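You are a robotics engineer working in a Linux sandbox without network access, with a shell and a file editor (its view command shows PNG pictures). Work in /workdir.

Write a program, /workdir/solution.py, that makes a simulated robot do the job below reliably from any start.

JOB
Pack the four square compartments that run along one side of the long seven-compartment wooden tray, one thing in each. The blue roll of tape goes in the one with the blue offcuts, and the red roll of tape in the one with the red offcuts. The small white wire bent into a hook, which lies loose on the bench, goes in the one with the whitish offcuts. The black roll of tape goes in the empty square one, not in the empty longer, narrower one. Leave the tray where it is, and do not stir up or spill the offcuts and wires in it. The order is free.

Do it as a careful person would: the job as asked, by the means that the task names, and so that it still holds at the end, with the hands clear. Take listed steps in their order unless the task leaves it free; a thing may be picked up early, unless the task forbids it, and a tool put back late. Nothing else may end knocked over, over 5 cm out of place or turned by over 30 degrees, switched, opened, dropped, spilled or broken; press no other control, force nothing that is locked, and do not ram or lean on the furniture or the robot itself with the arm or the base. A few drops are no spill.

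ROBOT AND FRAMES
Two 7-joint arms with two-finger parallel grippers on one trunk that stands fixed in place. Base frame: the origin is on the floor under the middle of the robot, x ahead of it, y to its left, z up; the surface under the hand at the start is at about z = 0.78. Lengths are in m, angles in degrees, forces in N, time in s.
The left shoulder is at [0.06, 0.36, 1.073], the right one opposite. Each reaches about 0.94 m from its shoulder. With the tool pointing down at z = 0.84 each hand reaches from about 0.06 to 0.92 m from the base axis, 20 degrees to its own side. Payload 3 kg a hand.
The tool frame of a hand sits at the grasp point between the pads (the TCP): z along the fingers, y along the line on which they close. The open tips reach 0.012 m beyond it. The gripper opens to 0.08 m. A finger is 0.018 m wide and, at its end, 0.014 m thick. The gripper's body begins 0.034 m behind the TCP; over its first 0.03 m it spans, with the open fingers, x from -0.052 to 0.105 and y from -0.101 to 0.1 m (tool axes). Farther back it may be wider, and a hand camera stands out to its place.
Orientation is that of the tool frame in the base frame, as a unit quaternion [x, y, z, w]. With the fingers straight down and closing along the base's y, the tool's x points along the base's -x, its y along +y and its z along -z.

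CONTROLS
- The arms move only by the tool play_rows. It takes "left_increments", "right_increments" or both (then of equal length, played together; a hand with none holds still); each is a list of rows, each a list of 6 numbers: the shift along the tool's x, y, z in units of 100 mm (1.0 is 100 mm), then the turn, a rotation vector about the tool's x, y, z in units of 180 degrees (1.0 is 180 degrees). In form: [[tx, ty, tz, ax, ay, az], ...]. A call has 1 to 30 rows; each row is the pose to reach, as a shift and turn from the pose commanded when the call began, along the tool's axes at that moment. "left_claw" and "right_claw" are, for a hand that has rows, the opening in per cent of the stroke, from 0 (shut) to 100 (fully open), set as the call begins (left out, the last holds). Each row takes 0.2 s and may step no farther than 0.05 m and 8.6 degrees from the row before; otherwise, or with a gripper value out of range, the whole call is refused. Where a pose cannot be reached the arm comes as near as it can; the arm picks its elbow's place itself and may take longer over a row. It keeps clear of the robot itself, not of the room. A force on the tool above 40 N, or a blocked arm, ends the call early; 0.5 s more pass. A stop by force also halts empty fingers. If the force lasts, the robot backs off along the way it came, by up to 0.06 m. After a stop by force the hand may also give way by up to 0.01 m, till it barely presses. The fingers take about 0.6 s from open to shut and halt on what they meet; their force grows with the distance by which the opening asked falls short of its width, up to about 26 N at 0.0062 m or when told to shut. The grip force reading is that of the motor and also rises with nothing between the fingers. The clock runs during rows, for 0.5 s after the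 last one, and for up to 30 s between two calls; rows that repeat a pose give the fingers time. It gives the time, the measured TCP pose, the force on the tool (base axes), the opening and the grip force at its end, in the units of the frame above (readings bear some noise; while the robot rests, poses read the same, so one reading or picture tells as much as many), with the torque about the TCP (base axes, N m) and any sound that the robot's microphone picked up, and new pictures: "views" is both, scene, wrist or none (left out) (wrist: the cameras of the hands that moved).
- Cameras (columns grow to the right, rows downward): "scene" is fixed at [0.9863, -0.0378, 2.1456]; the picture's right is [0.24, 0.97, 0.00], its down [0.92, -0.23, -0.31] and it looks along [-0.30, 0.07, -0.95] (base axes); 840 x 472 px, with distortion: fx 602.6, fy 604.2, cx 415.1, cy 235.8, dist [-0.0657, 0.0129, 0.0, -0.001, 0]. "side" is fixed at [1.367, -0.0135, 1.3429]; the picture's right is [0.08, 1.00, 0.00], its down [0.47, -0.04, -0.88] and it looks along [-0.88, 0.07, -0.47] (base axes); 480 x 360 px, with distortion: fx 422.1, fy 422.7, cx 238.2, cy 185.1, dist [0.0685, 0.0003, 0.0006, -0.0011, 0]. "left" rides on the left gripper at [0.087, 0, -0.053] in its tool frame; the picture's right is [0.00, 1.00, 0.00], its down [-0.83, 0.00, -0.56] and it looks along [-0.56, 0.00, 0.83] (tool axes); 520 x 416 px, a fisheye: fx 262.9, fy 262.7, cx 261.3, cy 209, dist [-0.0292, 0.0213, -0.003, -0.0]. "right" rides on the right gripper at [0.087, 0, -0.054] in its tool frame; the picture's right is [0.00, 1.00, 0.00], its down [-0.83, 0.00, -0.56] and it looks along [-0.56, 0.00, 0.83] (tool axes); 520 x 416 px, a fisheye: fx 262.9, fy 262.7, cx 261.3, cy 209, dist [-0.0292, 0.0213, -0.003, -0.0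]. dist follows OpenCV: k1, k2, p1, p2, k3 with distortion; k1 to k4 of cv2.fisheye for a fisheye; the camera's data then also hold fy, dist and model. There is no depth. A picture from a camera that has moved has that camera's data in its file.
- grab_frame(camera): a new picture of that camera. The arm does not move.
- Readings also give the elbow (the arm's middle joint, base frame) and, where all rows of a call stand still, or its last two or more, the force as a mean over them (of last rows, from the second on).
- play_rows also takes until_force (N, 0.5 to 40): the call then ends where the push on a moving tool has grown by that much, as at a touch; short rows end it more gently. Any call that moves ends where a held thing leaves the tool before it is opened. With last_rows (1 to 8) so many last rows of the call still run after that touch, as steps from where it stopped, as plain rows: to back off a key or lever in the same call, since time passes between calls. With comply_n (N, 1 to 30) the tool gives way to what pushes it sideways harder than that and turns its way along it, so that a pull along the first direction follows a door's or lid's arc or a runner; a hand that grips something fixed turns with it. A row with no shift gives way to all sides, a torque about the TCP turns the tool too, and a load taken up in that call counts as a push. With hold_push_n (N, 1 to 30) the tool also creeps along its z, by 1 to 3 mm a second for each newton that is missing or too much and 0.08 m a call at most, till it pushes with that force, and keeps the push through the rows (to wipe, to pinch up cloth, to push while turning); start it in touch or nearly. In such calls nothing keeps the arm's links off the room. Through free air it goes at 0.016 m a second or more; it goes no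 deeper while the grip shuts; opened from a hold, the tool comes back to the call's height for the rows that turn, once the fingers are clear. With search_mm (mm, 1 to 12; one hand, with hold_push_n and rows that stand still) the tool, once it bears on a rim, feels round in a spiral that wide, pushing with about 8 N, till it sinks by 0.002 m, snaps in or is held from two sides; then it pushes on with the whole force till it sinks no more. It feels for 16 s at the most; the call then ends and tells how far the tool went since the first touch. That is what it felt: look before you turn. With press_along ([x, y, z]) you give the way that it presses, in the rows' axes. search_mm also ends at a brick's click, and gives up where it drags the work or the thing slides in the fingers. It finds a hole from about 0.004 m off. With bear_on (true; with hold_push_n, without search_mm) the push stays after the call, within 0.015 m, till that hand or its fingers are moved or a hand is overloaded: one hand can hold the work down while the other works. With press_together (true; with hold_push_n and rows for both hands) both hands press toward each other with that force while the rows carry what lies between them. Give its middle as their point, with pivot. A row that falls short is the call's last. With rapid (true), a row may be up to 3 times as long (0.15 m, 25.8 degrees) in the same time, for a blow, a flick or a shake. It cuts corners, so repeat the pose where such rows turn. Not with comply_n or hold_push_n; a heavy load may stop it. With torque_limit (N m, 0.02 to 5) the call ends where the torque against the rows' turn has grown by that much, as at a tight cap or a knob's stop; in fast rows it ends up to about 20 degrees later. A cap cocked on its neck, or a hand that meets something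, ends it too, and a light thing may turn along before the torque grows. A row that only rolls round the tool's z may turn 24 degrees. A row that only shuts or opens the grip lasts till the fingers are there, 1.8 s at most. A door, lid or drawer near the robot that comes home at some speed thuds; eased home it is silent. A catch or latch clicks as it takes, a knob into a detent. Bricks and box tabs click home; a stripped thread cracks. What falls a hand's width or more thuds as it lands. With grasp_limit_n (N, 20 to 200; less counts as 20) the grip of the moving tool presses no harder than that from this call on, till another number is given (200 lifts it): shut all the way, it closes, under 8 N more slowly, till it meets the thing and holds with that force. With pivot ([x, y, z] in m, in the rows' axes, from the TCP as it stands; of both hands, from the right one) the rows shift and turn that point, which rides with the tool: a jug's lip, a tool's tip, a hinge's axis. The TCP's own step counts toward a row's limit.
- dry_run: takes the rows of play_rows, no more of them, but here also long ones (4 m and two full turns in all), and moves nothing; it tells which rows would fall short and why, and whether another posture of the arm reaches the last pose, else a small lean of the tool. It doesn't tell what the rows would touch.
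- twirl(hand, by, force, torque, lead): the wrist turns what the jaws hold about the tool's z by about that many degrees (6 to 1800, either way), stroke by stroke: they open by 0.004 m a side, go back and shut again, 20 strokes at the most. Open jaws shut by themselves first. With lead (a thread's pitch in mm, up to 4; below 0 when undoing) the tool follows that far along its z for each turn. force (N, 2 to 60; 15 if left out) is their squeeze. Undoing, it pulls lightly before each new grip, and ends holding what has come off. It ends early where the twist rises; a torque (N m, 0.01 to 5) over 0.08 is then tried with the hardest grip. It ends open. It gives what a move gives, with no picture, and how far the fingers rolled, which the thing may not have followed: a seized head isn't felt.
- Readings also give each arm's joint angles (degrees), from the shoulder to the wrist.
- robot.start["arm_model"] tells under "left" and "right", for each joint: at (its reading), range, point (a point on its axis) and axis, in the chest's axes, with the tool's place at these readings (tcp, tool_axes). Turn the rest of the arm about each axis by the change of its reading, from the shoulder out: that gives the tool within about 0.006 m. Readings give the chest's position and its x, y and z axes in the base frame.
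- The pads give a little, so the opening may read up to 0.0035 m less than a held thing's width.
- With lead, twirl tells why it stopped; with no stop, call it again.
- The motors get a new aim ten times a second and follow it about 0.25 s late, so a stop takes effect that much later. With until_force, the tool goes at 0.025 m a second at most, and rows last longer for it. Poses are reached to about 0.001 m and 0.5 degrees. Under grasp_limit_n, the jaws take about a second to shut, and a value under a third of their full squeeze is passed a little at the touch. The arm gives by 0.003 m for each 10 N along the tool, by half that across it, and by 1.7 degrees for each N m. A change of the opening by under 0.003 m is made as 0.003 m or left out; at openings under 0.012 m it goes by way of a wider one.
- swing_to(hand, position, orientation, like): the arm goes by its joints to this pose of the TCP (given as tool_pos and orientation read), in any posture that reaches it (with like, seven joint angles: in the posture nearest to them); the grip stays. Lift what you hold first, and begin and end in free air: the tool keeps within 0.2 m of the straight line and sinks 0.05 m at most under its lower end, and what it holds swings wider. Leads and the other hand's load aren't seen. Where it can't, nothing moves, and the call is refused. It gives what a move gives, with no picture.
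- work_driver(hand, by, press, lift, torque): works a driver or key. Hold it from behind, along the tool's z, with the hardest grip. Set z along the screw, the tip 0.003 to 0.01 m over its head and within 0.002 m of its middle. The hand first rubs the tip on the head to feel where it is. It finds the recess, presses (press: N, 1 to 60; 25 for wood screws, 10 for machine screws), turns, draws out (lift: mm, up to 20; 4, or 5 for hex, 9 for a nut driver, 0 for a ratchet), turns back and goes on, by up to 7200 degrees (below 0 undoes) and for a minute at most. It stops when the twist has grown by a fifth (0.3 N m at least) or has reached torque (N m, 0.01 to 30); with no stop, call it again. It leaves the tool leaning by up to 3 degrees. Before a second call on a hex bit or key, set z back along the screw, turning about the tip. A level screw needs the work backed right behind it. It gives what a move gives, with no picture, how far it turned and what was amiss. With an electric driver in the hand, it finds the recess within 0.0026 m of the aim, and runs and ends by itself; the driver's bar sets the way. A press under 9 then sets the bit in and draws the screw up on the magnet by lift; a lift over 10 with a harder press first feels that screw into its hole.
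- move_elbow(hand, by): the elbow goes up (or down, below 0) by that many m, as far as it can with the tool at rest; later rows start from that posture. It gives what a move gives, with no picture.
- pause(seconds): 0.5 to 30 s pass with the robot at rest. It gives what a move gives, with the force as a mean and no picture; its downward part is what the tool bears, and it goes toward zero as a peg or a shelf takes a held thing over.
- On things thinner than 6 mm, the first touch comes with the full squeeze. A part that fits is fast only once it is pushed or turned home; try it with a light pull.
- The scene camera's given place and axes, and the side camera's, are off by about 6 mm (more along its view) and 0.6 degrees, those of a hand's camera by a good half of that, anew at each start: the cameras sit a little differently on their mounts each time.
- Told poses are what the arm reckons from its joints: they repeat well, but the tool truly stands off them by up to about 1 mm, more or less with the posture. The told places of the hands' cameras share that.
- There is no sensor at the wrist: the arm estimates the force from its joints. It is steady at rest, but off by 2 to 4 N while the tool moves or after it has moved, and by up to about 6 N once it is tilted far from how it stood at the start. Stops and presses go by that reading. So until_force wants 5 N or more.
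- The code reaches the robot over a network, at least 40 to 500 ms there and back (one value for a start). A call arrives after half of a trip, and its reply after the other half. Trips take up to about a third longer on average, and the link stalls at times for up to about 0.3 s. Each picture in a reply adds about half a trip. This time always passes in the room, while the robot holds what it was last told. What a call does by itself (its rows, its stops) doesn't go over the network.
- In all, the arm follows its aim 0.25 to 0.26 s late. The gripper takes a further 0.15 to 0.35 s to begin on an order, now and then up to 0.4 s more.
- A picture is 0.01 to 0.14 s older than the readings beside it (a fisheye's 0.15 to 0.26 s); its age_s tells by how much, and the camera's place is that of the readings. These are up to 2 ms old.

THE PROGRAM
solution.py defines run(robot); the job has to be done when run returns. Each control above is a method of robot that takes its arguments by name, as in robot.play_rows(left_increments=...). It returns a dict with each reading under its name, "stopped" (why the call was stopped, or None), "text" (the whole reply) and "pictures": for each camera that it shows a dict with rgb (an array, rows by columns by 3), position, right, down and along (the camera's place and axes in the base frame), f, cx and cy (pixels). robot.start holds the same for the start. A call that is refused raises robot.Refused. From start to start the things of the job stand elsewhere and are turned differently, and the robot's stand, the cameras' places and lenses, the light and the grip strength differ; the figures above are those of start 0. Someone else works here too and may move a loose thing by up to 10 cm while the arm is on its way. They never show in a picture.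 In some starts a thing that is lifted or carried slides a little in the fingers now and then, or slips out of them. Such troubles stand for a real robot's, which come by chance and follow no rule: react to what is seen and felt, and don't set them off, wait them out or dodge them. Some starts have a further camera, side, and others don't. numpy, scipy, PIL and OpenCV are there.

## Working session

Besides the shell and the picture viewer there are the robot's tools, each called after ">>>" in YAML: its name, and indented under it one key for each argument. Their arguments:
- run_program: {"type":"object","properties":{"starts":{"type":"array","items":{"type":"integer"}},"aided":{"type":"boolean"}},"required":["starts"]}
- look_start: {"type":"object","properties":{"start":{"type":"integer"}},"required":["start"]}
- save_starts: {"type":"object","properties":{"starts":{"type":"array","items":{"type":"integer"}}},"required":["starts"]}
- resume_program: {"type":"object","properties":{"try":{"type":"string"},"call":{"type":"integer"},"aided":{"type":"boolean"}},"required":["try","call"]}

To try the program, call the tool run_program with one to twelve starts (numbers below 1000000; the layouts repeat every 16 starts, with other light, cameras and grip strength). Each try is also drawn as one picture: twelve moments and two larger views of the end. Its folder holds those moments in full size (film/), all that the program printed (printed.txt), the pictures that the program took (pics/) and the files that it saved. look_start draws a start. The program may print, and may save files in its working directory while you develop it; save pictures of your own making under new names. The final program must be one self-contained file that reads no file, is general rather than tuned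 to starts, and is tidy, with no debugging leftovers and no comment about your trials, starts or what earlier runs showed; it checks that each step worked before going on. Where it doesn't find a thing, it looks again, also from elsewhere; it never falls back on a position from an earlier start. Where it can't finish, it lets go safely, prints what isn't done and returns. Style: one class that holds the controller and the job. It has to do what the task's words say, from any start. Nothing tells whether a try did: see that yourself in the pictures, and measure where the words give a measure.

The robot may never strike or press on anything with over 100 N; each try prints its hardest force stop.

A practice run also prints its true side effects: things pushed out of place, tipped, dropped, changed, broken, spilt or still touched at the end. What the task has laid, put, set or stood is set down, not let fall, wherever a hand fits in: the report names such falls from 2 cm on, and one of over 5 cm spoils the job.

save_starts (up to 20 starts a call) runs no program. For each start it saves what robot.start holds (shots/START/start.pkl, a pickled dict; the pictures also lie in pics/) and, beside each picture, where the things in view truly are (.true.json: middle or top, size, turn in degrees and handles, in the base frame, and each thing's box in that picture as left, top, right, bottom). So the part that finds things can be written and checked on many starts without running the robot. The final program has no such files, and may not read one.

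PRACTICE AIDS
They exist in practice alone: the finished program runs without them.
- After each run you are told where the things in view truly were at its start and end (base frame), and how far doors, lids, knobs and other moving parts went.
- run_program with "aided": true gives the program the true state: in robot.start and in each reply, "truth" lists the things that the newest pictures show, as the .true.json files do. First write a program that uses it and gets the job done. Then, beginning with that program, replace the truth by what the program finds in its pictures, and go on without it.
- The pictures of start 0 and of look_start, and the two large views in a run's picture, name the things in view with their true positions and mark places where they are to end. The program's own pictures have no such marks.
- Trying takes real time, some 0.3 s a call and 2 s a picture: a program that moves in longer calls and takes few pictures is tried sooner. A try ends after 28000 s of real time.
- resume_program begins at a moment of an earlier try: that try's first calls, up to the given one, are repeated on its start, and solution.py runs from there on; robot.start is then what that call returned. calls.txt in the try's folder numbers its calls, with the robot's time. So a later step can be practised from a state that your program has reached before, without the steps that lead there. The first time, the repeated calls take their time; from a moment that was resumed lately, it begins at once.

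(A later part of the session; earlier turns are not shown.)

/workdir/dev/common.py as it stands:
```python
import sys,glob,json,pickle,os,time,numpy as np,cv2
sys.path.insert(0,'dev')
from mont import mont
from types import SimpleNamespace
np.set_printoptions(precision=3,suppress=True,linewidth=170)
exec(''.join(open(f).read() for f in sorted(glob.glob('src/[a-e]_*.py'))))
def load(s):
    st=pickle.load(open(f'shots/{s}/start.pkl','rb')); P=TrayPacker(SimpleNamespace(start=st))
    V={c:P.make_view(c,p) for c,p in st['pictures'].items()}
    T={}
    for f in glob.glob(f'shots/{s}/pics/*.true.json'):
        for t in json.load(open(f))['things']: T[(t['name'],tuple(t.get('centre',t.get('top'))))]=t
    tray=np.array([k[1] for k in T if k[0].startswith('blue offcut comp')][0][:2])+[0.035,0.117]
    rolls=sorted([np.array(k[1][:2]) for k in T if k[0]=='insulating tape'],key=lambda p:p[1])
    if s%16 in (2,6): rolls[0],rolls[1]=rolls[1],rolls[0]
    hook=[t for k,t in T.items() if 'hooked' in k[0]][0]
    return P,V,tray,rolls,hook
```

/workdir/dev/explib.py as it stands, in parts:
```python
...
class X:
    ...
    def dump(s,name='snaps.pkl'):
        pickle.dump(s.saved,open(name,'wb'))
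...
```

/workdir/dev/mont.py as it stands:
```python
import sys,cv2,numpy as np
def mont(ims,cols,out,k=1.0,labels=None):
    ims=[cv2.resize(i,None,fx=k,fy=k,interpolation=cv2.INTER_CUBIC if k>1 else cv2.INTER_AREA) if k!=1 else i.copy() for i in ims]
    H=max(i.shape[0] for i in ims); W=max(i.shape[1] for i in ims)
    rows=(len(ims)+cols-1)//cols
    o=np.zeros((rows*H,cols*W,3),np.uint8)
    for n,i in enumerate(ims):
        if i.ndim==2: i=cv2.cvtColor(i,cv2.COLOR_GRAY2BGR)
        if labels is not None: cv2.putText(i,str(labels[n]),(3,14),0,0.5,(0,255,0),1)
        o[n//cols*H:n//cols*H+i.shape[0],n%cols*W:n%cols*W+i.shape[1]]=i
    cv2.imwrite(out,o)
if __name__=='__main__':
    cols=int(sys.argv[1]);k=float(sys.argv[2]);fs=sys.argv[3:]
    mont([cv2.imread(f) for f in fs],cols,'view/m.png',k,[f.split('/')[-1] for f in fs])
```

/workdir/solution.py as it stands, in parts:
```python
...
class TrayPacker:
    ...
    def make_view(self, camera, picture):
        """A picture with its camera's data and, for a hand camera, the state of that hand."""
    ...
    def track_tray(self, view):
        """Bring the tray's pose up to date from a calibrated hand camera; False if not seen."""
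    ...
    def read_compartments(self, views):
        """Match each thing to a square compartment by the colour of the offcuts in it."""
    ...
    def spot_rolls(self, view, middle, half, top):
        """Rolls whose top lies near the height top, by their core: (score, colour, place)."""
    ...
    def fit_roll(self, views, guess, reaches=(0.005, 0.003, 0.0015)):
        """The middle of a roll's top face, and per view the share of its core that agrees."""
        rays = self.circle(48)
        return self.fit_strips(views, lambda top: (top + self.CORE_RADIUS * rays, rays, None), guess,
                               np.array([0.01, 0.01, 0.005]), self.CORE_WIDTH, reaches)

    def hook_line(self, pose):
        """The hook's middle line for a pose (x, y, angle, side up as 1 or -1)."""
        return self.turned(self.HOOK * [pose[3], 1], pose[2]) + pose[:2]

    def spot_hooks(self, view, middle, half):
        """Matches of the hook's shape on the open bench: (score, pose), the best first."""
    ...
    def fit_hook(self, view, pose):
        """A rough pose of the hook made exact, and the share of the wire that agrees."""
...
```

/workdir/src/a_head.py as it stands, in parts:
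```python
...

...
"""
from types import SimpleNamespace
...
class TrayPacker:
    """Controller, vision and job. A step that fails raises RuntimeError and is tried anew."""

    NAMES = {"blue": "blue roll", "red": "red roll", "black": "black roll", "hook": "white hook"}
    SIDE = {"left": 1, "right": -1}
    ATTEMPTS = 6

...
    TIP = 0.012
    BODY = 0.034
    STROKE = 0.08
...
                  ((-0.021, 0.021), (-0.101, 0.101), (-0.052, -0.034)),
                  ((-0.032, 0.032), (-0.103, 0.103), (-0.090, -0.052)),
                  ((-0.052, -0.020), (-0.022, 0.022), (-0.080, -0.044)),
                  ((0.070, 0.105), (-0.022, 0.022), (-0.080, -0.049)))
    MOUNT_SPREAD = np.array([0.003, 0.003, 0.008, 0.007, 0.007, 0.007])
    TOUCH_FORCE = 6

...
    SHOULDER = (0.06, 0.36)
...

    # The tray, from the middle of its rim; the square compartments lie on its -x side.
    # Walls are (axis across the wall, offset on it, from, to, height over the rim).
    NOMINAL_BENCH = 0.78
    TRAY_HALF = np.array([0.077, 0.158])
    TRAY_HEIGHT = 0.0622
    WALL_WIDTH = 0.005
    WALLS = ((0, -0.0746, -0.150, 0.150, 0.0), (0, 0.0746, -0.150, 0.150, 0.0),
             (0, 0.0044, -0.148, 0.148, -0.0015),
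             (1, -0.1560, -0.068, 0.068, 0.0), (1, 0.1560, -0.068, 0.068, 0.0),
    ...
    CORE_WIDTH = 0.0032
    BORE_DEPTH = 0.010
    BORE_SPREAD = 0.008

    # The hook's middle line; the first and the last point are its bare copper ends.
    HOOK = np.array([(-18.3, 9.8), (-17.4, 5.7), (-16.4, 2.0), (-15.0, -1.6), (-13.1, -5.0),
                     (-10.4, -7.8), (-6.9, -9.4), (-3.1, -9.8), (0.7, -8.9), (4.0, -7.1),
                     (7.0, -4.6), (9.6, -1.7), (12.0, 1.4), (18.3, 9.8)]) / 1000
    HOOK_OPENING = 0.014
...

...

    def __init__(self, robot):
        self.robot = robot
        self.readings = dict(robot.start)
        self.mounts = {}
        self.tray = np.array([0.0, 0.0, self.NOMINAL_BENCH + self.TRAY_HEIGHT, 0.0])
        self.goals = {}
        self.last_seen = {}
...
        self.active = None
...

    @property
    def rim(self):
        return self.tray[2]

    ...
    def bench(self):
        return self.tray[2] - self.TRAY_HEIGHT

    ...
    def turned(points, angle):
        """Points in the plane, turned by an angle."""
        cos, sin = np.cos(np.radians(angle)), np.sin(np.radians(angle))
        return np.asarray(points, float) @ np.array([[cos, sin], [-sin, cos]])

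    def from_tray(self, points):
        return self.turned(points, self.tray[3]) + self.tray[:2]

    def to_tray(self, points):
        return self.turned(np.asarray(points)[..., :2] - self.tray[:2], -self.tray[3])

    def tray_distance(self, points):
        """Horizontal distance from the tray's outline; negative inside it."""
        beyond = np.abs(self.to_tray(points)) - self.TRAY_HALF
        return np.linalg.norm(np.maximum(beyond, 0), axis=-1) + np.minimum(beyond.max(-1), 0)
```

```bash
cd /workdir && python3 - <<'EOF'
s=open('src/a_head.py').read()
s=s.replace('''Lengths are in m and angles in degrees. A hand's attitude is its yaw (the heading in which its
camera looks, 0 along the base's x) and its lean (a horizontal rotation vector).
''','''Lengths are in m and angles in degrees. A hand's pose is (x, y, z, yaw, pitch): the yaw is the
heading in which its camera looks, and the pitch swings the fingers from straight down toward it.
''')
a=s.index("    # The hand, in its tool frame."); b=s.index("    # The tray, from the middle")
s=s[:a]+'''    # The hand in its tool frame, as boxes: fingertips, finger roots, body, upper body, front, camera.
    TIP = 0.012
    BODY = 0.034
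    STROKE = 0.08
    HAND_BOXES = (((-0.009, 0.009), (-0.022, 0.022), (-0.006, 0.012)),
                  ((-0.011, 0.011), (-0.033, 0.033), (-0.034, -0.006)),
                  ((-0.021, 0.021), (-0.101, 0.101), (-0.052, -0.034)),
                  ((-0.032, 0.032), (-0.103, 0.103), (-0.090, -0.052)),
                  ((-0.052, -0.020), (-0.022, 0.022), (-0.080, -0.044)),
                  ((0.070, 0.105), (-0.022, 0.022), (-0.080, -0.049)))
    MOUNT_SPREAD = np.array([0.003, 0.003, 0.008, 0.007, 0.007, 0.007])
    TOUCH_FORCE = 6

    # The left arm; the right one is its mirror image. Calibration poses count from the tray's rim.
    SHOULDER = (0.06, 0.36)
    REACH = 0.78
    YAW_RANGE = (-190, 60)
    PARKED = (0.42, 0.48, 1.08, 0, 0)
    SURVEY = ((0.50, 0.10, 1.03, 0, 0), (0.50, 0.40, 1.03, 0, 0), (0.72, 0.28, 1.03, -90, 0))
    CALIBRATION = ((-0.17, 0.05, 0.18, 0, 25), (-0.07, 0.0, 0.16, 0, 0), (-0.05, 0.08, 0.11, 0, 0),
                   (-0.04, 0.05, 0.13, -85, 0), (-0.06, 0.08, 0.15, -170, 0),
                   (-0.02, 0.04, 0.12, -170, -25))

'''+s[b:]
s=s.replace('''    HOOK_OPENING = 0.014
''','''    HOOK_OPENING = 0.014
    RAKE_PITCH = 20

    # A load travels low, round the tray, and rises only in front of its compartment.
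    CARRY_HEIGHT = 0.03
    STAND_OFF = 0.055
''')
s=s.replace('''        self.packed = set()
        self.active = None
''','''        self.bare_square = None
        self.active = None
        self.load = None
''')
open('src/a_head.py','w').write(s)
EOF
cat > src/b_arms.py <<'EOF'
    # ---------------------------------------------------------------- arms

    def position(self, hand):
        return np.array(self.readings[f"{hand}_tool_pos"], float)

    def rotation(self, hand):
        return Rotation.from_quat(self.readings[f"{hand}_orientation"])

    def gap(self, hand):
        return self.readings[f"{hand}_finger_gap"]

    def pose(self, hand):
        _, across, along = self.rotation(hand).as_matrix().T
        yaw = self.wrist_yaw(hand, np.degrees(np.arctan2(-across[0], across[1])))
        pitch = np.degrees(np.arcsin(self.turned(along[:2], -yaw)[0]))
        return np.r_[self.position(hand), yaw, pitch]

    @staticmethod
    def orientation(pose):
        return Rotation.from_euler("ZY", [pose[3], 180 - pose[4]], degrees=True)

    @staticmethod
    def at_height(pose, z):
        return np.r_[pose[:2], z, pose[3:]]

    def mirrored(self, hand, pose):
        """A pose of the left hand as it is for this one."""
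        return np.array(pose, float) * [1, self.SIDE[hand], 1, self.SIDE[hand], 1]

    def wrist_yaw(self, hand, yaw):
        """The same heading, counted so that it lies nearest to the middle of the wrist's range."""
        middle = self.SIDE[hand] * np.mean(self.YAW_RANGE)
        return (yaw - middle + 180) % 360 - 180 + middle

    def from_shoulder(self, hand, place):
        return place[:2] - np.array(self.SHOULDER) * [1, self.SIDE[hand]]

    def nearest_hand(self, *places):
        """The hand that has to stretch least to reach all of these places."""
        return min(self.SIDE, key=lambda hand: max(np.linalg.norm(self.from_shoulder(hand, place))
                                                   for place in places))

    def clearance(self, pose):
        """How far the hand at a pose stays from the tray, beside it or above it."""
        points = np.vstack([np.stack(np.meshgrid(*[np.linspace(*span, 9) for span in box]), -1)
                            .reshape(-1, 3) for box in self.HAND_BOXES])
        points = self.orientation(pose).apply(points) + pose[:3]
        return np.maximum(self.tray_distance(points), points[:, 2] - self.rim).min()

    def best_grip(self, hand, poses, yaw):
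        """Of these poses the one clear of the tray and nearest to a yaw; None if none will do."""
        rated = [(min(self.clearance(pose), 0.012), pose) for pose in poses
                 if self.YAW_RANGE[0] <= self.SIDE[hand] * pose[3] <= self.YAW_RANGE[1]]
        rated = [(room - 1e-5 * abs(pose[3] - yaw), pose) for room, pose in rated if room > 0.002]
        return max(rated, key=lambda entry: entry[0])[1] if rated else None

    def play(self, hand, rows, opening=None, **options):
        """One call of play_rows. Returns why it stopped early, or None."""
        if opening is not None:
            options[f"{hand}_claw"] = 100 * opening / self.STROKE
        reply = self.robot.play_rows(**{f"{hand}_increments": rows}, **options)
        self.readings.update(reply)
        return reply["stopped"]

    def grip(self, hand, opening):
        """Ask for an opening and wait for the fingers; a stop by force would halt them."""
        for _ in range(3):
            if not self.play(hand, [[0.0] * 6] * 2, opening):
                return
        raise RuntimeError("the fingers are blocked")

    def follow(self, hand, poses, step, hold=0, **options):
        """Go straight from pose to pose. Returns why the hand stopped early, or None."""
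        path = [self.pose(hand)]
        for pose in poses:
            change = pose - path[-1]
            count = max(np.linalg.norm(change[:3]) / step, np.linalg.norm(change[3:]) / 7.5)
            path.extend(np.linspace(path[-1], pose, int(count) + 2)[1:])
        path = path[1:] + path[-1:] * hold
        for first in range(0, len(path), 30):
            origin, inverse = self.position(hand), self.rotation(hand).inv()
            rows = [np.r_[inverse.apply(pose[:3] - origin) / 0.1,
                          (inverse * self.orientation(pose)).as_rotvec() / np.pi].tolist()
                    for pose in path[first:first + 30]]
            stopped = self.play(hand, rows, **options)
            if stopped:
                return stopped
        return None

    def move(self, hand, *poses, step=0.04, tolerance=0.003, **options):
        """Go through poses in free air, and correct the last one till it is within a tolerance."""
        for _ in range(3):
            stopped = self.follow(hand, poses, step, **options)
            if stopped:
                raise RuntimeError(stopped)
            poses = poses[-1:]
            miss = np.linalg.norm(self.position(hand) - poses[0][:3])
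            if miss < tolerance:
                return
        if miss > 0.003:
            raise RuntimeError(f"the {hand} hand does not reach its aim")

    def feel(self, hand, pose, step=0.002):
        """Go slowly toward a pose and stop at a touch. Returns the height reached."""
        self.follow(hand, [pose], step, until_force=self.TOUCH_FORCE)
        return self.position(hand)[2]

    def travel(self, hand, pose, **options):
        """Take the empty hand to a pose by a way well above the tray, the other hand aside."""
        if hand != self.active:
            self.active = hand
            self.park("left" if hand == "right" else "right")
        self.move(hand, *self.way_above(hand, pose), pose, **options)

    def way_above(self, hand, pose):
        return [self.at_height(end, max(end[2], self.rim + 0.06)) for end in (self.pose(hand), pose)]

    def park(self, hand):
        pose = self.mirrored(hand, self.PARKED)
        if np.linalg.norm(self.position(hand) - pose[:3]) > 0.01:
            self.move(hand, *self.way_above(hand, pose))

    def look_from(self, hand, pose, opening=0.0):
        """A picture of the hand's camera, at rest at this pose or as near to it as it reaches."""
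        arm = self.from_shoulder(hand, pose)
        pose = np.r_[pose[:2] - arm * max(0, 1 - self.REACH / np.linalg.norm(arm)), pose[2:]]
        self.travel(hand, pose, hold=2, opening=opening)
        return self.look(hand)

EOF
cat > src/d_job.py <<'EOF'

    # ---------------------------------------------------------------- getting to know the bench

    def start_views(self):
        pictures = self.robot.start["pictures"]
        return [self.make_view(camera, picture) for camera, picture in pictures.items()]

    def survey(self):
        """New pictures of the whole bench, from one place after another."""
        for hand in self.SIDE:
            self.park(hand)
        yield self.look("scene")
        for pose in self.SURVEY:
            for hand in self.SIDE:
                yield self.look_from(hand, self.mirrored(hand, pose))

    def sightings(self, name, view, middle=(0.6, 0.0), half=(0.35, 0.65)):
        """Where a picture shows the thing on the open bench: (score, place), the best first."""
        if name == "hook":
            found = [entry for entry in self.spot_hooks(view, middle, half) if entry[0] > 0.65]
        else:
            rolls = self.spot_rolls(view, middle, half, self.bench + self.ROLL_HEIGHT)
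            found = [(score, top) for score, colour, top in rolls if colour == name and score > 0.55]
        return [(score, place) for score, place in found if self.tray_distance(place) > 0]

    def get_bearings(self, views):
        """Find the tray, note where the things lie and read which compartment is whose."""
        score, self.tray = max(map(self.spot_tray, views), key=lambda match: match[0])
        if score < 0.45:
            raise RuntimeError("the tray is not in sight")
        for name in self.NAMES:
            found = [entry for view in views for entry in self.sightings(name, view)]
            if found:
                self.last_seen[name] = max(found, key=lambda entry: entry[0])[1][:2]
        self.read_compartments(self.calibrate(self.nearest_hand(self.last_seen.get("blue", self.tray))))

    def calibrate(self, hand):
        """Fit the tray's pose and the camera's mount to views of the rim. Returns the views."""
        views = [self.look_from(hand, self.mirrored(hand, pose) + np.r_[self.tray[:3], 0, 0], self.STROKE)
                 for pose in self.CALIBRATION]
        _, tray = max(map(self.spot_tray, views[1:3]), key=lambda match: match[0])
        values, shares = self.fit_strips(
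            views, self.rim_model, np.r_[tray, np.zeros(6)], np.r_[0.02, 0.02, 0.003, 3, self.MOUNT_SPREAD],
            self.WALL_WIDTH, (0.014, 0.008, 0.004, 0.002))
        if min(shares) < 0.5:
            self.tray = tray
            raise RuntimeError(f"the {hand} camera's views of the tray do not agree")
        self.tray, self.mounts[hand] = values[:4], values[4:]
        return views

    def candidates(self, name):
        """Places where the thing may lie: where it was last seen, then what a survey shows."""
        if name in self.last_seen:
            yield self.last_seen[name]
        for view in self.survey():
            for _, place in self.sightings(name, view)[:2]:
                yield place[:2]

    def find(self, name, heading):
        """Bring a hand above the thing. Returns the hand and the thing's place as it sees it."""
        for place in self.candidates(name):
            hand = self.nearest_hand(place, self.from_tray(self.goals[name]))
            if hand not in self.mounts:
                self.calibrate(hand)
            view = self.look_from(hand, np.r_[place, self.bench + 0.17, self.SIDE[hand] * heading, 0])
            self.track_tray(view)
            for score, found in self.sightings(name, view, place, (0.16, 0.16)):
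                if score > 0.7:
                    self.last_seen[name] = found[:2]
                    return hand, found
        raise RuntimeError("it is nowhere in sight")

    # ---------------------------------------------------------------- picking up

    def holds(self, hand):
        """Whether the load still keeps the fingers from the opening that they were asked for."""
        if self.load.name == "hook":
            return self.gap(hand) > 0.001
        return self.gap(hand) < self.BORE_SPREAD - 0.001

    def take_up(self, hand, name):
        """Grip the thing at which the fingers stand, and lift it off the bench."""
        self.load = SimpleNamespace(name=name, origin=self.pose(hand))
        self.grip(hand, 0.0 if name == "hook" else self.BORE_SPREAD)
        if not self.holds(hand):
            raise RuntimeError("the fingers missed it")
        self.carry(hand, self.load.origin + [0, 0, self.CARRY_HEIGHT, 0, 0], step=0.01)

    def pick_roll(self, hand, name, top):
        """Set the shut fingertips into the roll's bore and spread them."""
        depth = self.TIP - self.BORE_DEPTH
        yaws = self.SIDE[hand] * np.arange(self.YAW_RANGE[0] + 10, self.YAW_RANGE[1], 15)
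        grip = self.best_grip(hand, [np.r_[top[:2], top[2] + depth, yaw, 0] for yaw in yaws], self.pose(hand)[3])
        if grip is None:
            raise RuntimeError("the tray leaves no room for the hand")
        views, middle = [], top
        for height in (0.10, 0.046):
            self.move(hand, np.r_[middle[:2], top[2] + height, grip[3:]], hold=2)
            views.append(self.look(hand))
            middle, shares = self.fit_roll(views, middle)
            if min(shares) < 0.6:
                raise RuntimeError("it is not lying where it was just seen")
        grip[:2] = middle[:2]
        self.move(hand, self.at_height(grip, top[2] + self.TIP + 0.005), step=0.015, tolerance=0.0005)
        if self.feel(hand, grip) > grip[2] + 0.002:
            raise RuntimeError("the fingertips did not enter its bore")
        self.take_up(hand, name)

    def leg_grips(self, hand, hook):
        """The poses in which the open fingers stand on the bench astride a straight leg."""
        line = self.hook_line(hook)
        for end, inner in ((1, 3), (12, 10)):
            along = (line[inner] - line[end]) / np.linalg.norm(line[inner] - line[end])
            for turn in (0, 180):
                yaw = self.wrist_yaw(hand, np.degrees(np.arctan2(along[1], along[0])) + turn)
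                yield np.r_[line[end] + 0.005 * along, self.bench + self.TIP, yaw, 0]

    def measure_hook(self, hand, pose):
        """The hook's exact pose, seen from close above a pose of the hand."""
        view = self.look_from(hand, self.at_height(pose, self.rim + 0.06), self.HOOK_OPENING)
        for _, rough in self.sightings("hook", view, pose, (0.12, 0.12)):
            hook, share = self.fit_hook(view, rough)
            if share > 0.7:
                self.last_seen["hook"] = hook[:2]
                return hook
        raise RuntimeError("it is not lying where it was just seen")

    def rake_hook(self, hand, hook):
        """Draw the hook away from the tray with the shut fingertips, the hand leaning back."""
        line = self.hook_line(hook)
        middle = line.mean(0)
        away = middle - self.from_tray(self.to_tray(middle).clip(-self.TRAY_HALF, self.TRAY_HALF))
        distance = np.linalg.norm(away)
        away /= distance
        yaw = self.wrist_yaw(hand, np.degrees(np.arctan2(-away[1], -away[0])))
        behind = ((line - middle) @ away).min() - 0.011
        poses = [np.r_[middle + offset * away, self.bench + self.TIP + 0.002, yaw, self.RAKE_PITCH]
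                 for offset in np.arange(behind, 0.02, 0.001)]
        start = next((pose for pose in poses if self.clearance(pose) > 0.002), None)
        if start is None:
            raise RuntimeError("the tray leaves no room for the hand")
        self.travel(hand, self.at_height(start, self.bench + 0.04), opening=0.0, tolerance=0.001)
        self.feel(hand, self.at_height(start, start[2] + 0.006), step=0.005)
        height = self.feel(hand, self.at_height(start, start[2] - 0.004), step=0.001)
        end = np.r_[middle + (0.095 - distance) * away, height + 0.0005, start[3:]]
        self.feel(hand, end, step=0.005)
        self.move(hand, self.pose(hand) + np.r_[-0.012 * away, 0.01, 0, 0], step=0.01)
        self.last_seen["hook"] = end[:2] + 0.015 * away

    def pick_hook(self, hand, hook):
        """Pinch a straight leg of the hook, after raking it clear of the tray if need be."""
        for _ in range(5):
            pose = self.pose(hand)
            grip = self.best_grip(hand, self.leg_grips(hand, hook), pose[3])
            if grip is None:
                self.rake_hook(hand, hook)
                hook = self.measure_hook(hand, np.r_[self.last_seen["hook"], pose[2:]])
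            elif np.linalg.norm(grip[:2] - pose[:2]) > 0.003 or abs(grip[3] - pose[3]) > 8:
                hook = self.measure_hook(hand, grip)
            else:
                break
        else:
            raise RuntimeError("no steady place to pinch it was found")
        self.move(hand, self.at_height(grip, self.rim - self.BODY + 0.008), step=0.02, tolerance=0.001)
        self.feel(hand, self.at_height(grip, grip[2] + 0.005), step=0.005)
        if self.feel(hand, self.at_height(grip, grip[2] - 0.005), step=0.001) > grip[2] + 0.002:
            raise RuntimeError("the fingers did not get down to the bench")
        self.take_up(hand, "hook")

    # ---------------------------------------------------------------- carrying and setting down

    def carry(self, hand, *poses, step=0.025, **options):
        """Move with the load and check that it is still there."""
        self.move(hand, *poses, step=step, **options)
        if not self.holds(hand):
            raise RuntimeError("it slipped from the fingers")

    def way_round(self, start, goal):
        """Places that lead round the tray to the front of a compartment."""
        x, y = self.to_tray(start)
        front, side = self.TRAY_HALF + self.STAND_OFF
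        way = []
        if x > 0 or (x > -front and abs(y) > self.TRAY_HALF[1]):
            way = [(x, np.copysign(max(abs(y), side), y)), (-front, np.copysign(side, y))]
        return self.from_tray(way + [(-front, goal[1])])

    def bring(self, hand):
        """Carry the load to just above its compartment. The hook lies along the diagonal."""
        name, origin = self.load.name, self.load.origin
        turn = -self.SIDE[hand] * 45 if name == "hook" else 0
        way = self.way_round(origin, self.goals[name])
        yaws = [origin[3]] * (len(way) - 1) + [self.tray[3] + turn]
        low, high = origin[2] + self.CARRY_HEIGHT, origin[2] + self.TRAY_HEIGHT + 0.015
        self.carry(hand, *[np.r_[place, low, yaw, 0] for place, yaw in zip(way, yaws)])
        self.carry(hand, self.at_height(self.pose(hand), high), hold=2)
        if not self.track_tray(self.look(hand)):
            raise RuntimeError("the tray is not in sight")
        above = np.r_[self.from_tray(self.goals[name]), high, self.tray[3] + turn, 0]
        self.carry(hand, above, tolerance=0.0007)
        return above

    def set_down(self, hand, lowest):
        """Lower the load toward a pose till it rests, let go and draw the fingers out."""
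        name = self.load.name
        for _ in range(4):
            self.feel(hand, self.at_height(lowest, min(lowest[2] + 0.018, self.position(hand)[2])), step=0.005)
            height = self.feel(hand, lowest)
            if not self.holds(hand):
                raise RuntimeError("it slipped from the fingers")
            if height > lowest[2] + 0.025:
                raise RuntimeError("it met something on the way down")
            self.grip(hand, self.HOOK_OPENING - 0.001 if name == "hook" else 0.0)
            self.move(hand, self.at_height(lowest, height + 0.022), step=0.008)
            self.grip(hand, 0.0 if name == "hook" else self.HOOK_OPENING - 0.001)
            if not self.holds(hand):
                self.load = None
                return
        raise RuntimeError("it clings to the fingers")

    def put_back(self, hand):
        """After a failed step: set down what is still held where it came from."""
        if self.load and self.holds(hand):
            origin, pose = self.load.origin, self.pose(hand)
            high = origin[2] + self.TRAY_HEIGHT + 0.015
            self.carry(hand, self.at_height(pose, high), self.at_height(origin, high))
            self.set_down(hand, origin)
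        elif self.load:
            self.last_seen[self.load.name] = self.position(hand)[:2]

    # ---------------------------------------------------------------- the job

    def inspect(self, name):
        """A picture of the thing's compartment from above."""
        goal = self.from_tray(self.goals[name])
        hand = self.nearest_hand(goal)
        if hand not in self.mounts:
            self.calibrate(hand)
        view = self.look_from(hand, np.r_[goal + [0.02, 0], self.rim + 0.11, 0, 0])
        self.track_tray(view)
        return view

    def is_packed(self, name):
        """Whether the thing is seen lying in its compartment."""
        view = self.inspect(name)
        goal = self.from_tray(self.goals[name])
        if name == "hook":
            return True
        return any(colour == name
                   for top in self.bench + np.arange(0.022, 0.046, 0.004)
                   for _, colour, _ in self.spot_rolls(view, goal, (0.04, 0.04), top))

    def pack(self, name, attempt):
        if name == "hook" and self.bare_square is None:
            self.bare_square = self.inspect(name)
        elif attempt and name != "hook" and self.is_packed(name):
            return
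        hand, place = self.find(name, heading=(0, 0, -90)[attempt % 3])
        if name == "hook":
            self.pick_hook(hand, place)
        else:
            self.pick_roll(hand, name, place)
        self.set_down(hand, self.at_height(self.bring(hand), self.rim - self.BODY + 0.003))
        if not self.is_packed(name):
            raise RuntimeError("it is not seen in its compartment")

    def succeeds(self, what, step, *arguments):
        """Run a step; if it fails, say why."""
        try:
            step(*arguments)
        except (RuntimeError, self.robot.Refused) as error:
            print(f"{what}: {error}")
            return False
        return True

    def run(self):
        left = list(self.NAMES)
        if not self.succeeds("finding the tray", self.get_bearings, self.start_views()):
            self.succeeds("searching", lambda: any(
                self.succeeds("finding the tray", self.get_bearings, [view]) for view in self.survey()))
        for attempt in range(self.ATTEMPTS if self.goals else 0):
            for name in list(left):
                if self.succeeds(self.NAMES[name], self.pack, name, attempt):
                    left.remove(name)
                else:
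                    self.succeeds("letting go", self.put_back, self.active)
                    self.load = None
        for hand in self.SIDE:
            self.succeeds("parking", self.park, hand)
        print("Not done: " + ", ".join(self.NAMES[name] for name in left) if left else "All four are packed.")
EOF
cat > src/f_run.py <<'EOF'


def run(robot):
    TrayPacker(robot).run()
EOF
cat > dev/logging_tail.py <<'EOF'


import pickle, time, traceback
np.set_printoptions(precision=4, suppress=True, linewidth=170)
class Logged(TrayPacker):
    saved = None
    def say(self, *a): print(f"[{self.readings.get('time', 0):6.1f}]", *a)
    def look(self, camera):
        v = super().look(camera)
        who = [f.name for f in traceback.extract_stack()[-5:-1]]
        self.saved.append(dict(view=dict(vars(v), rgb=v.rgb.astype(np.uint8)), who=who, tray=self.tray.copy(), mounts=dict(self.mounts), t=self.readings.get('time')))
        return v
    def play(self, hand, rows, opening=None, **o):
        s = super().play(hand, rows, opening, **o)
        who = [f.name for f in traceback.extract_stack()[-6:-1] if f.name not in ('follow', 'succeeds', 'run', 'pack')]
        if s or 'until_force' in o or 'grip' in who or self.load or VERBOSE:
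            self.say('/'.join(who[-2:]), hand[0], self.pose(hand), 'gap', self.gap(hand), 'F', self.readings[hand + '_contact_force'], (s or '')[:75])
        return s
    def fit_strips(self, views, model, guess, *a):
        v, sh = super().fit_strips(views, model, guess, *a)
        self.say('  fit', traceback.extract_stack()[-2].name, len(self.saved) - 1, v, np.round(sh, 2))
        return v, sh
    def sightings(self, name, view, *a):
        f = super().sightings(name, view, *a)
        if a or self.goals: self.say('  sight', name, view.camera, [(round(float(s), 2), p.round(3).tolist()) for s, p in f[:3]])
        return f
    def pack(self, name, attempt):
        self.say('=== pack', name, attempt)
        super().pack(name, attempt)
VERBOSE = False
def run(robot):
    p = Logged(robot); p.saved = []
    try:
        p.run()
    finally:
        pickle.dump(p.saved, open('views.pkl', 'wb'))
EOF
cat > build.sh <<'EOF'
#!/bin/bash
cd /workdir
if [ "$1" = final ]; then cat src/[a-f]_*.py > solution.py; else cat src/[a-e]_*.py dev/logging_tail.py $2 > solution.py; fi
python3 -c "import ast;ast.parse(open('solution.py').read())" && python3 -m pyflakes solution.py 2>/dev/null; wc -l solution.py
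EOF
chmod +x build.sh; ./build.sh dev
cat > dev/t_grips.py <<'EOF'
exec(open('dev/common.py').read())
for s in range(16):
    P,V,tray,rolls,hook=load(s); P.tray[:2]=tray
    pose=np.r_[hook['centre'][:2],hook['yaw'],1]
    hand=P.nearest_hand(pose,P.from_tray(P.SQUARES[2]))
    G=list(P.leg_grips(hand,pose)); g=P.best_grip(hand,G,0)
    o=f'{s} tray {tray} hook {hand} near {P.tray_distance(P.hook_line(pose)).min()*1000:.0f} mid {P.tray_distance(pose)*1000:.0f} '+str([(int(x[3]),int(P.clearance(x)*1000)) for x in G])+(' RAKE' if g is None else f' yaw {g[3]:.0f}')
    for r,q in zip(rolls,(0,1,3)):
        h=P.nearest_hand(r,P.from_tray(P.SQUARES[q])); yaws=P.SIDE[h]*np.arange(-180,60,15)
        g=P.best_grip(h,[np.r_[r,0.801,y,0] for y in yaws],0); o+=f' | {h[0]} d{P.tray_distance(r)*1000:.0f} y{g[3]:.0f}'
    print(o)
print(max((t['foot_top_z'][1],t['name'],t['centre']) for f in glob.glob('shots/*/pics/*.true.json') for t in json.load(open(f))['things'] if 'foot_top_z' in t and 'wire' in t['name']))
print({t['name'] for f in glob.glob('shots/*/pics/*.true.json') for t in json.load(open(f))['things']})
EOF
python3 dev/t_grips.py
```

```text
888 solution.py
0 tray [0.73 0.  ] hook left near 116 mid 136 [(-88, 47), (91, 47), (-146, 28), (33, 45)] yaw 33 | r d210 y0 | r d84 y75 | l d275 y0
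1 tray [0.68 0.05] hook left near 99 mid 112 [(-79, 38), (100, 38), (-137, 1), (42, 1)] yaw -80 | r d239 y0 | l d111 y0 | l d191 y0
2 tray [0.73 0.  ] hook left near 174 mid 183 [(-87, 135), (92, 83), (-145, 72), (34, 72)] yaw 34 | r d133 y0 | r d189 y0 | l d264 y0
3 tray [ 0.78 -0.05] hook right near 35 mid 53 [(109, -16), (-70, -16), (51, -16), (231, -16)] RAKE | r d91 y0 | r d128 y0 | l d135 y0
4 tray [0.78 0.  ] hook left near 142 mid 152 [(24, 79), (-155, 46), (-33, 66), (-213, 51)] yaw 24 | r d266 y0 | r d89 y60 | l d194 y0
5 tray [ 0.68 -0.05] hook right near 20 mid 37 [(102, -16), (-77, -16), (44, -16), (224, -16)] RAKE | r d133 y0 | r d139 y0 | l d304 y0
6 tray [0.73 0.  ] hook left near 25 mid 36 [(35, -16), (-144, -16), (-22, -6), (-202, -1)] RAKE | r d94 y0 | r d104 y60 | l d50 y-45
7 tray [0.73 0.  ] hook left near 116 mid 136 [(-233, 18), (-53, 18), (68, 37), (-111, 37)] yaw -54 | r d288 y0 | r d123 y0 | l d214 y0
8 tray [0.73 0.  ] hook left near 121 mid 135 [(-97, 54), (82, 54), (-155, 22), (24, 22)] yaw 24 | r d76 y15 | r d83 y0 | l d325 y0
9 tray [0.73 0.  ] hook left near 143 mid 153 [(19, 89), (-160, 47), (-38, 61), (-218, 55)] yaw 19 | r d244 y0 | r d75 y0 | l d301 y0
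10 tray [ 0.73 -0.05] hook left near 194 mid 215 [(87, 109), (-92, 136), (29, 119), (-150, 119)] yaw 29 | r d70 y75 | r d81 y0 | l d299 y0
11 tray [0.78 0.  ] hook left near 124 mid 134 [(-67, 73), (112, 73), (-125, 21), (54, 21)] yaw 54 | r d153 y0 | r d139 y0 | l d169 y0
12 tray [0.68 0.  ] hook left near 39 mid 47 [(-31, -11), (-211, -11), (-89, -16), (90, -16)] RAKE | r d136 y0 | r d129 y0 | l d201 y0
13 tray [0.68 0.  ] hook left near 88 mid 107 [(-89, 16), (90, 16), (-147, 15), (32, 15)] yaw 32 | r d306 y0 | r d64 y0 | l d296 y0
14 tray [0.73 0.  ] hook left near 49 mid 58 [(0, 11), (-179, -1), (-57, 0), (-237, -1)] yaw 0 | r d219 y0 | r d120 y0 | l d228 y0
15 tray [0.73 0.  ] hook left near 31 mid 49 [(-67, -16), (112, -16), (-125, -16), (54, -16)] RAKE | r d173 y0 | r d60 y0 | l d99 y-60
(0.842, 'short white wire', [0.826, -0.002, 0.835])
{'empty square compartment', 'short red wire', 'blue offcut compartment', 'tall blue housing', 'pliers handle', 'short white wire', 'cream surface socket', 'taped red wire bundle', 'insulating tape', 'red offcut compartment', 'blue insulation offcut', 'orange combination pliers', 'hooked white wire', 'red insulation offcut', 'short blue wire', 'long offcut tray', 'white insulation offcut', 'white offcut compartment', 'short green wire'}
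```

```bash
cd /workdir && python3 - <<'EOF'
s=open('src/d_job.py').read()
s=s.replace('turn = -self.SIDE[hand] * 45 if name == "hook" else 0','turn = -45 if name == "hook" else 0')
s=s.replace('''        for _ in range(5):
            pose = self.pose(hand)
            grip = self.best_grip(hand, self.leg_grips''','''        for looks in range(5):
            pose = self.pose(hand)
            grip = self.best_grip(hand, self.leg_grips''')
s=s.replace("elif np.linalg.norm(grip[:2] - pose[:2]) > 0.003 or","elif not looks or np.linalg.norm(grip[:2] - pose[:2]) > 0.003 or")
open('src/d_job.py','w').write(s)
EOF
./build.sh dev; python3 - <<'EOF'
import json,glob
for f in glob.glob('/workdir/shots/0/pics/*.true.json'):
    for t in json.load(open(f))['things']:
        if 'housing' in t['name'] or 'socket' in t['name'] or 'bundle' in t['name']: print(t)
EOF
```

```text
888 solution.py
```

>>> run_program:
  starts: [64,69]

```text
start 64: the program ran to its end; ended at 205 s after 118 calls; force stops 0; side effects: none; picture: runs/010_start64/film.png
truly, at the start (base frame, m): insulating tape middle [0.583, 0.424, 0.789], turned 52.0 degrees; empty square compartment top [0.695, 0.115, 0.784], turned 0.0 degrees; hooked white wire middle [0.517, 0.122, 0.782], turned -17.0 degrees; white offcut compartment top [0.695, 0.035, 0.784], turned 0.0 degrees; insulating tape middle [0.725, -0.242, 0.789], turned -175.0 degrees; red offcut compartment top [0.695, -0.041, 0.784], turned 0.0 degrees; insulating tape middle [0.539, -0.334, 0.789], turned -169.0 degrees; blue offcut compartment top [0.695, -0.117, 0.784], turned 0.0 degrees; short blue wire middle [0.706, -0.112, 0.793], turned 74.0 degrees; short red wire middle [0.795, -0.366, 0.782], turned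 -116.0 degrees; red insulation offcut middle [0.704, -0.057, 0.791], turned 96.0 degrees; red insulation offcut middle [0.708, -0.055, 0.793], turned 96.0 degrees; red insulation offcut middle [0.697, -0.048, 0.792], turned 60.0 degrees; short white wire middle [0.774, -0.044, 0.818], turned 9.0 degrees; short white wire middle [0.697, -0.024, 0.795], turned 34.0 degrees; short white wire middle [0.767, -0.02, 0.826], turned 71.0 degrees
truly, at the end (base frame, m): insulating tape middle [0.694, 0.115, 0.793], turned 55.0 degrees; empty square compartment top [0.695, 0.115, 0.784], turned 0.0 degrees; hooked white wire middle [0.695, 0.042, 0.791], turned -86.0 degrees; white offcut compartment top [0.695, 0.035, 0.784], turned 0.0 degrees; insulating tape middle [0.695, -0.039, 0.806], turned 110.0 degrees; red offcut compartment top [0.695, -0.041, 0.784], turned 0.0 degrees; insulating tape middle [0.692, -0.117, 0.8], turned -175.0 degrees; blue offcut compartment top [0.695, -0.117, 0.784], turned 0.0 degrees
truly, parts that move: pliers handle turns from 0 (shut) to 30 (open) degrees: 0 at the start, 0 to 0 on the way, 0 at the end; tester power switch turns from -7 (shut) to 7 (open) degrees: -7 at the start, -7 to -7 on the way, -7 at the end
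F [-0.5, 0.4, -0.2] 
[ 153.9]   fit track_tray 25 [0.7297 0.0009 0.8424 0.1302] [0.35]
[ 155.4] carry/move l [ 0.6942  0.1161  0.8785  0.1147 -0.1147] gap 0.0032 F [-0.2, -1.2, 1.4] 
[ 158.0] set_down/feel l [ 0.6945  0.1165  0.8289  0.1146 -0.0001] gap 0.0032 F [0.5, -0.7, 0.8] 
[ 160.6] set_down/feel l [0.6944 0.1164 0.8106 0.1153 0.344 ] gap 0.0032 F [0.4, -1.0, -0.4] 
[ 162.2] set_down/grip l [0.6944 0.1164 0.8106 0.1153 0.344 ] gap 0.0 F [0.4, -0.9, -0.1] 
[ 163.4] set_down/move l [ 0.6945  0.1159  0.8332  0.1146 -0.0001] gap 0.0 F [0.0, -0.3, -1.1] 
[ 164.8] set_down/grip l [ 0.6945  0.1159  0.8331  0.1146 -0.0001] gap 0.0131 F [0.0, -0.3, -1.0] 
[ 166.7]   fit track_tray 26 [0.7302 0.0007 0.8416 0.1455] [0.92]
[ 166.7] === pack hook 0
[ 168.7]   fit track_tray 27 [0.7302 0.0005 0.8416 0.0426] [0.98]
[ 171.4]   fit track_tray 28 [0.7302 0.     0.8421 0.1729] [0.54]
[ 171.4]   sight hook left [(0.95, [0.51, 0.127, 320.0, -1.0])]
[ 174.1]   sight hook left [(0.97, [0.51, 0.128, 320.0, -1.0])]
[ 174.1]   fit fit_hook 29 [  0.5099   0.1277 317.9638] [1.]
[ 177.3] pick_hook/feel l [ 0.5221  0.118   0.7971 29.6561  0.0521] gap 0.014 F [0.4, -0.5, 1.4] 
[ 179.6] pick_hook/feel l [ 0.5224  0.118   0.792  30.2686 -0.1615] gap 0.014 F [0.5, -0.2, 1.8] stopped in row 9 (left hand): the force on the tool changed by as much as w
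[ 181.0] take_up/grip l [ 0.5225  0.118   0.792  30.2686 -0.1615] gap 0.0032 F [0.7, -0.3, 1.5] 
[ 182.4] carry/move l [ 0.5224  0.118   0.8219 30.2686 -0.1615] gap 0.0032 F [0.4, 0.0, 0.5] 
[ 185.2] carry/move l [  0.5975   0.0343   0.8226 -44.8163   0.3617] gap 0.0032 F [-0.2, 0.1, 0.4] 
[ 186.5] carry/move l [  0.5976   0.0347   0.869  -44.6667   0.3615] gap 0.0032 F [0.4, -0.8, 1.1] 
[ 186.5]   fit track_tray 30 [0.7297 0.0007 0.8424 0.1558] [0.35]
[ 188.1] carry/move l [  0.6949   0.0362   0.8691 -45.2838   0.    ] gap 0.0032 F [0.5, -0.5, 1.4] 
[ 190.5] set_down/feel l [  0.6944   0.0359   0.8286 -44.7728  -0.2555] gap 0.0032 F [0.8, -0.5, 1.1] 
[ 192.9] set_down/feel l [  0.6949   0.0368   0.8112 -44.7724   0.3177] gap 0.0032 F [0.7, -0.4, 1.4] 
[ 194.2] set_down/grip l [  0.6946   0.0365   0.8111 -44.7724   0.3177] gap 0.0133 F [0.8, -0.1, 1.5] 
[ 195.4] set_down/move l [  0.6944   0.0363   0.8335 -44.7728  -0.1495] gap 0.0133 F [0.4, -0.3, 0.1] 
[ 196.6] set_down/grip l [  0.6942   0.0362   0.8326 -44.7728  -0.1495] gap 0.0 F [0.0, -0.3, 0.3] 
[ 199.4]   fit track_tray 31 [0.73   0.0004 0.8416 0.0642] [0.98]
All four are packed.

start 69: the program ran to its end; ended at 448 s after 238 calls; force stops 0; side effects: none; picture: runs/010_start69/film.png
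truly, at the start (base frame, m): insulating tape middle [0.534, 0.404, 0.789], turned -160.0 degrees; empty square compartment top [0.645, 0.065, 0.784], turned 0.0 degrees; hooked white wire middle [0.566, -0.028, 0.782], turned 174.0 degrees; white offcut compartment top [0.645, -0.015, 0.784], turned 0.0 degrees; insulating tape middle [0.479, -0.27, 0.789], turned 135.0 degrees; red offcut compartment top [0.645, -0.091, 0.784], turned 0.0 degrees; insulating tape middle [0.633, -0.341, 0.789], turned 84.0 degrees; blue offcut compartment top [0.645, -0.167, 0.784], turned 0.0 degrees; short blue wire middle [0.656, -0.162, 0.793], turned 74.0 degrees; red insulation offcut middle [0.647, -0.098, 0.792], turned 60.0 degrees; red insulation offcut middle [0.658, -0.105, 0.793], turned 96.0 degrees; short white wire middle [0.647, -0.074, 0.795], turned 34.0 degrees; short white wire middle [0.724, -0.094, 0.818], turned 9.0 degrees; short white wire middle [0.725, -0.066, 0.833], turned 28.0 degrees; long offcut tray middle [0.68, -0.05, 0.812], turned 0.0 degrees; short blue wire middle [0.711, -0.042, 0.83], turned 120.0 degrees
truly, at the end (base frame, m): insulating tape middle [0.534, 0.405, 0.789], turned -154.0 degrees; empty square compartment top [0.645, 0.065, 0.784], turned 0.0 degrees; hooked white wire middle [0.647, -0.026, 0.789], turned 84.0 degrees; white offcut compartment top [0.645, -0.015, 0.784], turned 0.0 degrees; insulating tape middle [0.646, -0.09, 0.805], turned 134.0 degrees; red offcut compartment top [0.645, -0.091, 0.784], turned 0.0 degrees; insulating tape middle [0.643, -0.167, 0.802], turned 89.0 degrees; blue offcut compartment top [0.645, -0.167, 0.784], turned 0.0 degrees; tall blue housing middle [0.765, 0.485, 0.812],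 turned -104.0 degrees; short red wire middle [0.745, -0.416, 0.782], turned -116.0 degrees
truly, parts that move: pliers handle turns from 0 (shut) to 30 (open) degrees: 0 at the start, 0 to 0 on the way, 0 at the end; tester power switch turns from -7 (shut) to 7 (open) degrees: -7 at the start, -7 to -7 on the way, -7 at the end
0038 F [-1.6, -1.1, -0.2] 
[ 388.1]   fit track_tray 51 [ 0.6802 -0.0503  0.8436  0.074 ] [0.2]
[ 388.1]   fit track_tray 51 [  0.6138  -0.0564   0.843  179.7118] [0.2]
black roll: the tray is not in sight
[ 392.5] carry/move l [ 0.5347  0.4046  0.8797 -0.4582 -0.1141] gap 0.0038 F [-1.0, -1.4, -0.1] 
[ 395.6] set_down/feel l [ 0.5326  0.4061  0.8192 -0.6875 -0.0021] gap 0.004 F [-0.2, 0.5, -0.9] 
[ 398.0] set_down/feel l [ 0.533   0.4045  0.8022 -0.6875 -0.0014] gap 0.004 F [0.3, -0.7, 0.1] 
[ 399.3] set_down/grip l [ 0.5331  0.4043  0.8023 -0.3438 -0.2292] gap 0.0 F [0.3, 0.0, -1.1] 
[ 400.6] set_down/move l [ 0.5326  0.405   0.8243 -0.3448  0.3448] gap 0.0 F [-0.8, 0.4, 0.6] 
[ 401.9] set_down/grip l [ 0.5326  0.4049  0.8242 -0.3448  0.3448] gap 0.013 F [-1.0, 0.1, 0.5] 
[ 401.9] === pack black 5
[ 405.5]   fit track_tray 52 [ 0.6803 -0.0505  0.8435 -0.0424] [0.94]
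[ 409.8]   fit track_tray 53 [ 0.6803 -0.0505  0.8433 -0.0424] [0.]
[ 409.8]   fit track_tray 53 [ 0.9187  0.1876  0.8433 79.0694] [0.09]
[ 409.8]   sight black left [(0.99, [0.534, 0.404, 0.8])]
[ 412.0]   fit fit_roll 54 [0.5338 0.4051 0.8005] [1.]
[ 413.7]   fit fit_roll 55 [0.5339 0.4051 0.8008] [1. 1.]
[ 418.2] pick_roll/feel l [  0.534    0.4048   0.8021 -90.3242   0.1621] gap 0.0 F [-0.9, -1.2, -0.6] 
[ 424.0] take_up/grip l [  0.534    0.4049   0.8021 -90.3242   0.1621] gap 0.0038 F [-0.9, -1.1, -0.7] 
[ 425.5] carry/move l [  0.5339   0.4047   0.832  -90.3242   0.1621] gap 0.0038 F [0.4, 0.3, -1.9] 
[ 428.9] carry/move l [0.5491 0.0642 0.8322 0.1146 0.0003] gap 0.004 F [-1.6, -1.7, -0.7] 
[ 430.4] carry/move l [ 0.5487  0.0654  0.8789 -0.1149  0.1149] gap 0.004 F [-0.3, -0.3, 1.3] 
[ 430.4]   fit track_tray 56 [ 0.6804 -0.0504  0.8434 -0.0793] [0.18]
[ 430.4]   fit track_tray 56 [  0.613   -0.0563   0.843  180.1026] [0.2]
black roll: the tray is not in sight
[ 434.8] carry/move l [  0.5336   0.4043   0.8795 -90.6483   0.0806] gap 0.004 F [0.0, -0.5, 0.0] 
[ 437.9] set_down/feel l [  0.5335   0.4051   0.8202 -90.0002   0.2431] gap 0.0041 F [-1.3, -0.9, 0.4] 
[ 440.6] set_down/feel l [  0.534    0.4048   0.8028 -90.0005   0.3242] gap 0.0041 F [-0.6, -0.4, -0.4] 
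[ 442.0] set_down/grip l [  0.5341   0.4048   0.8027 -90.0005   0.3242] gap 0.0 F [-0.5, -0.4, -0.1] 
[ 443.4] set_down/move l [  0.5335   0.4048   0.8247 -90.4863  -0.0814] gap 0.0 F [-0.4, -1.0, -0.2] 
[ 444.7] set_down/grip l [  0.5334   0.405    0.8246 -90.4863  -0.0814] gap 0.013 F [-0.4, -1.0, -0.3] 
Not done: black roll
```

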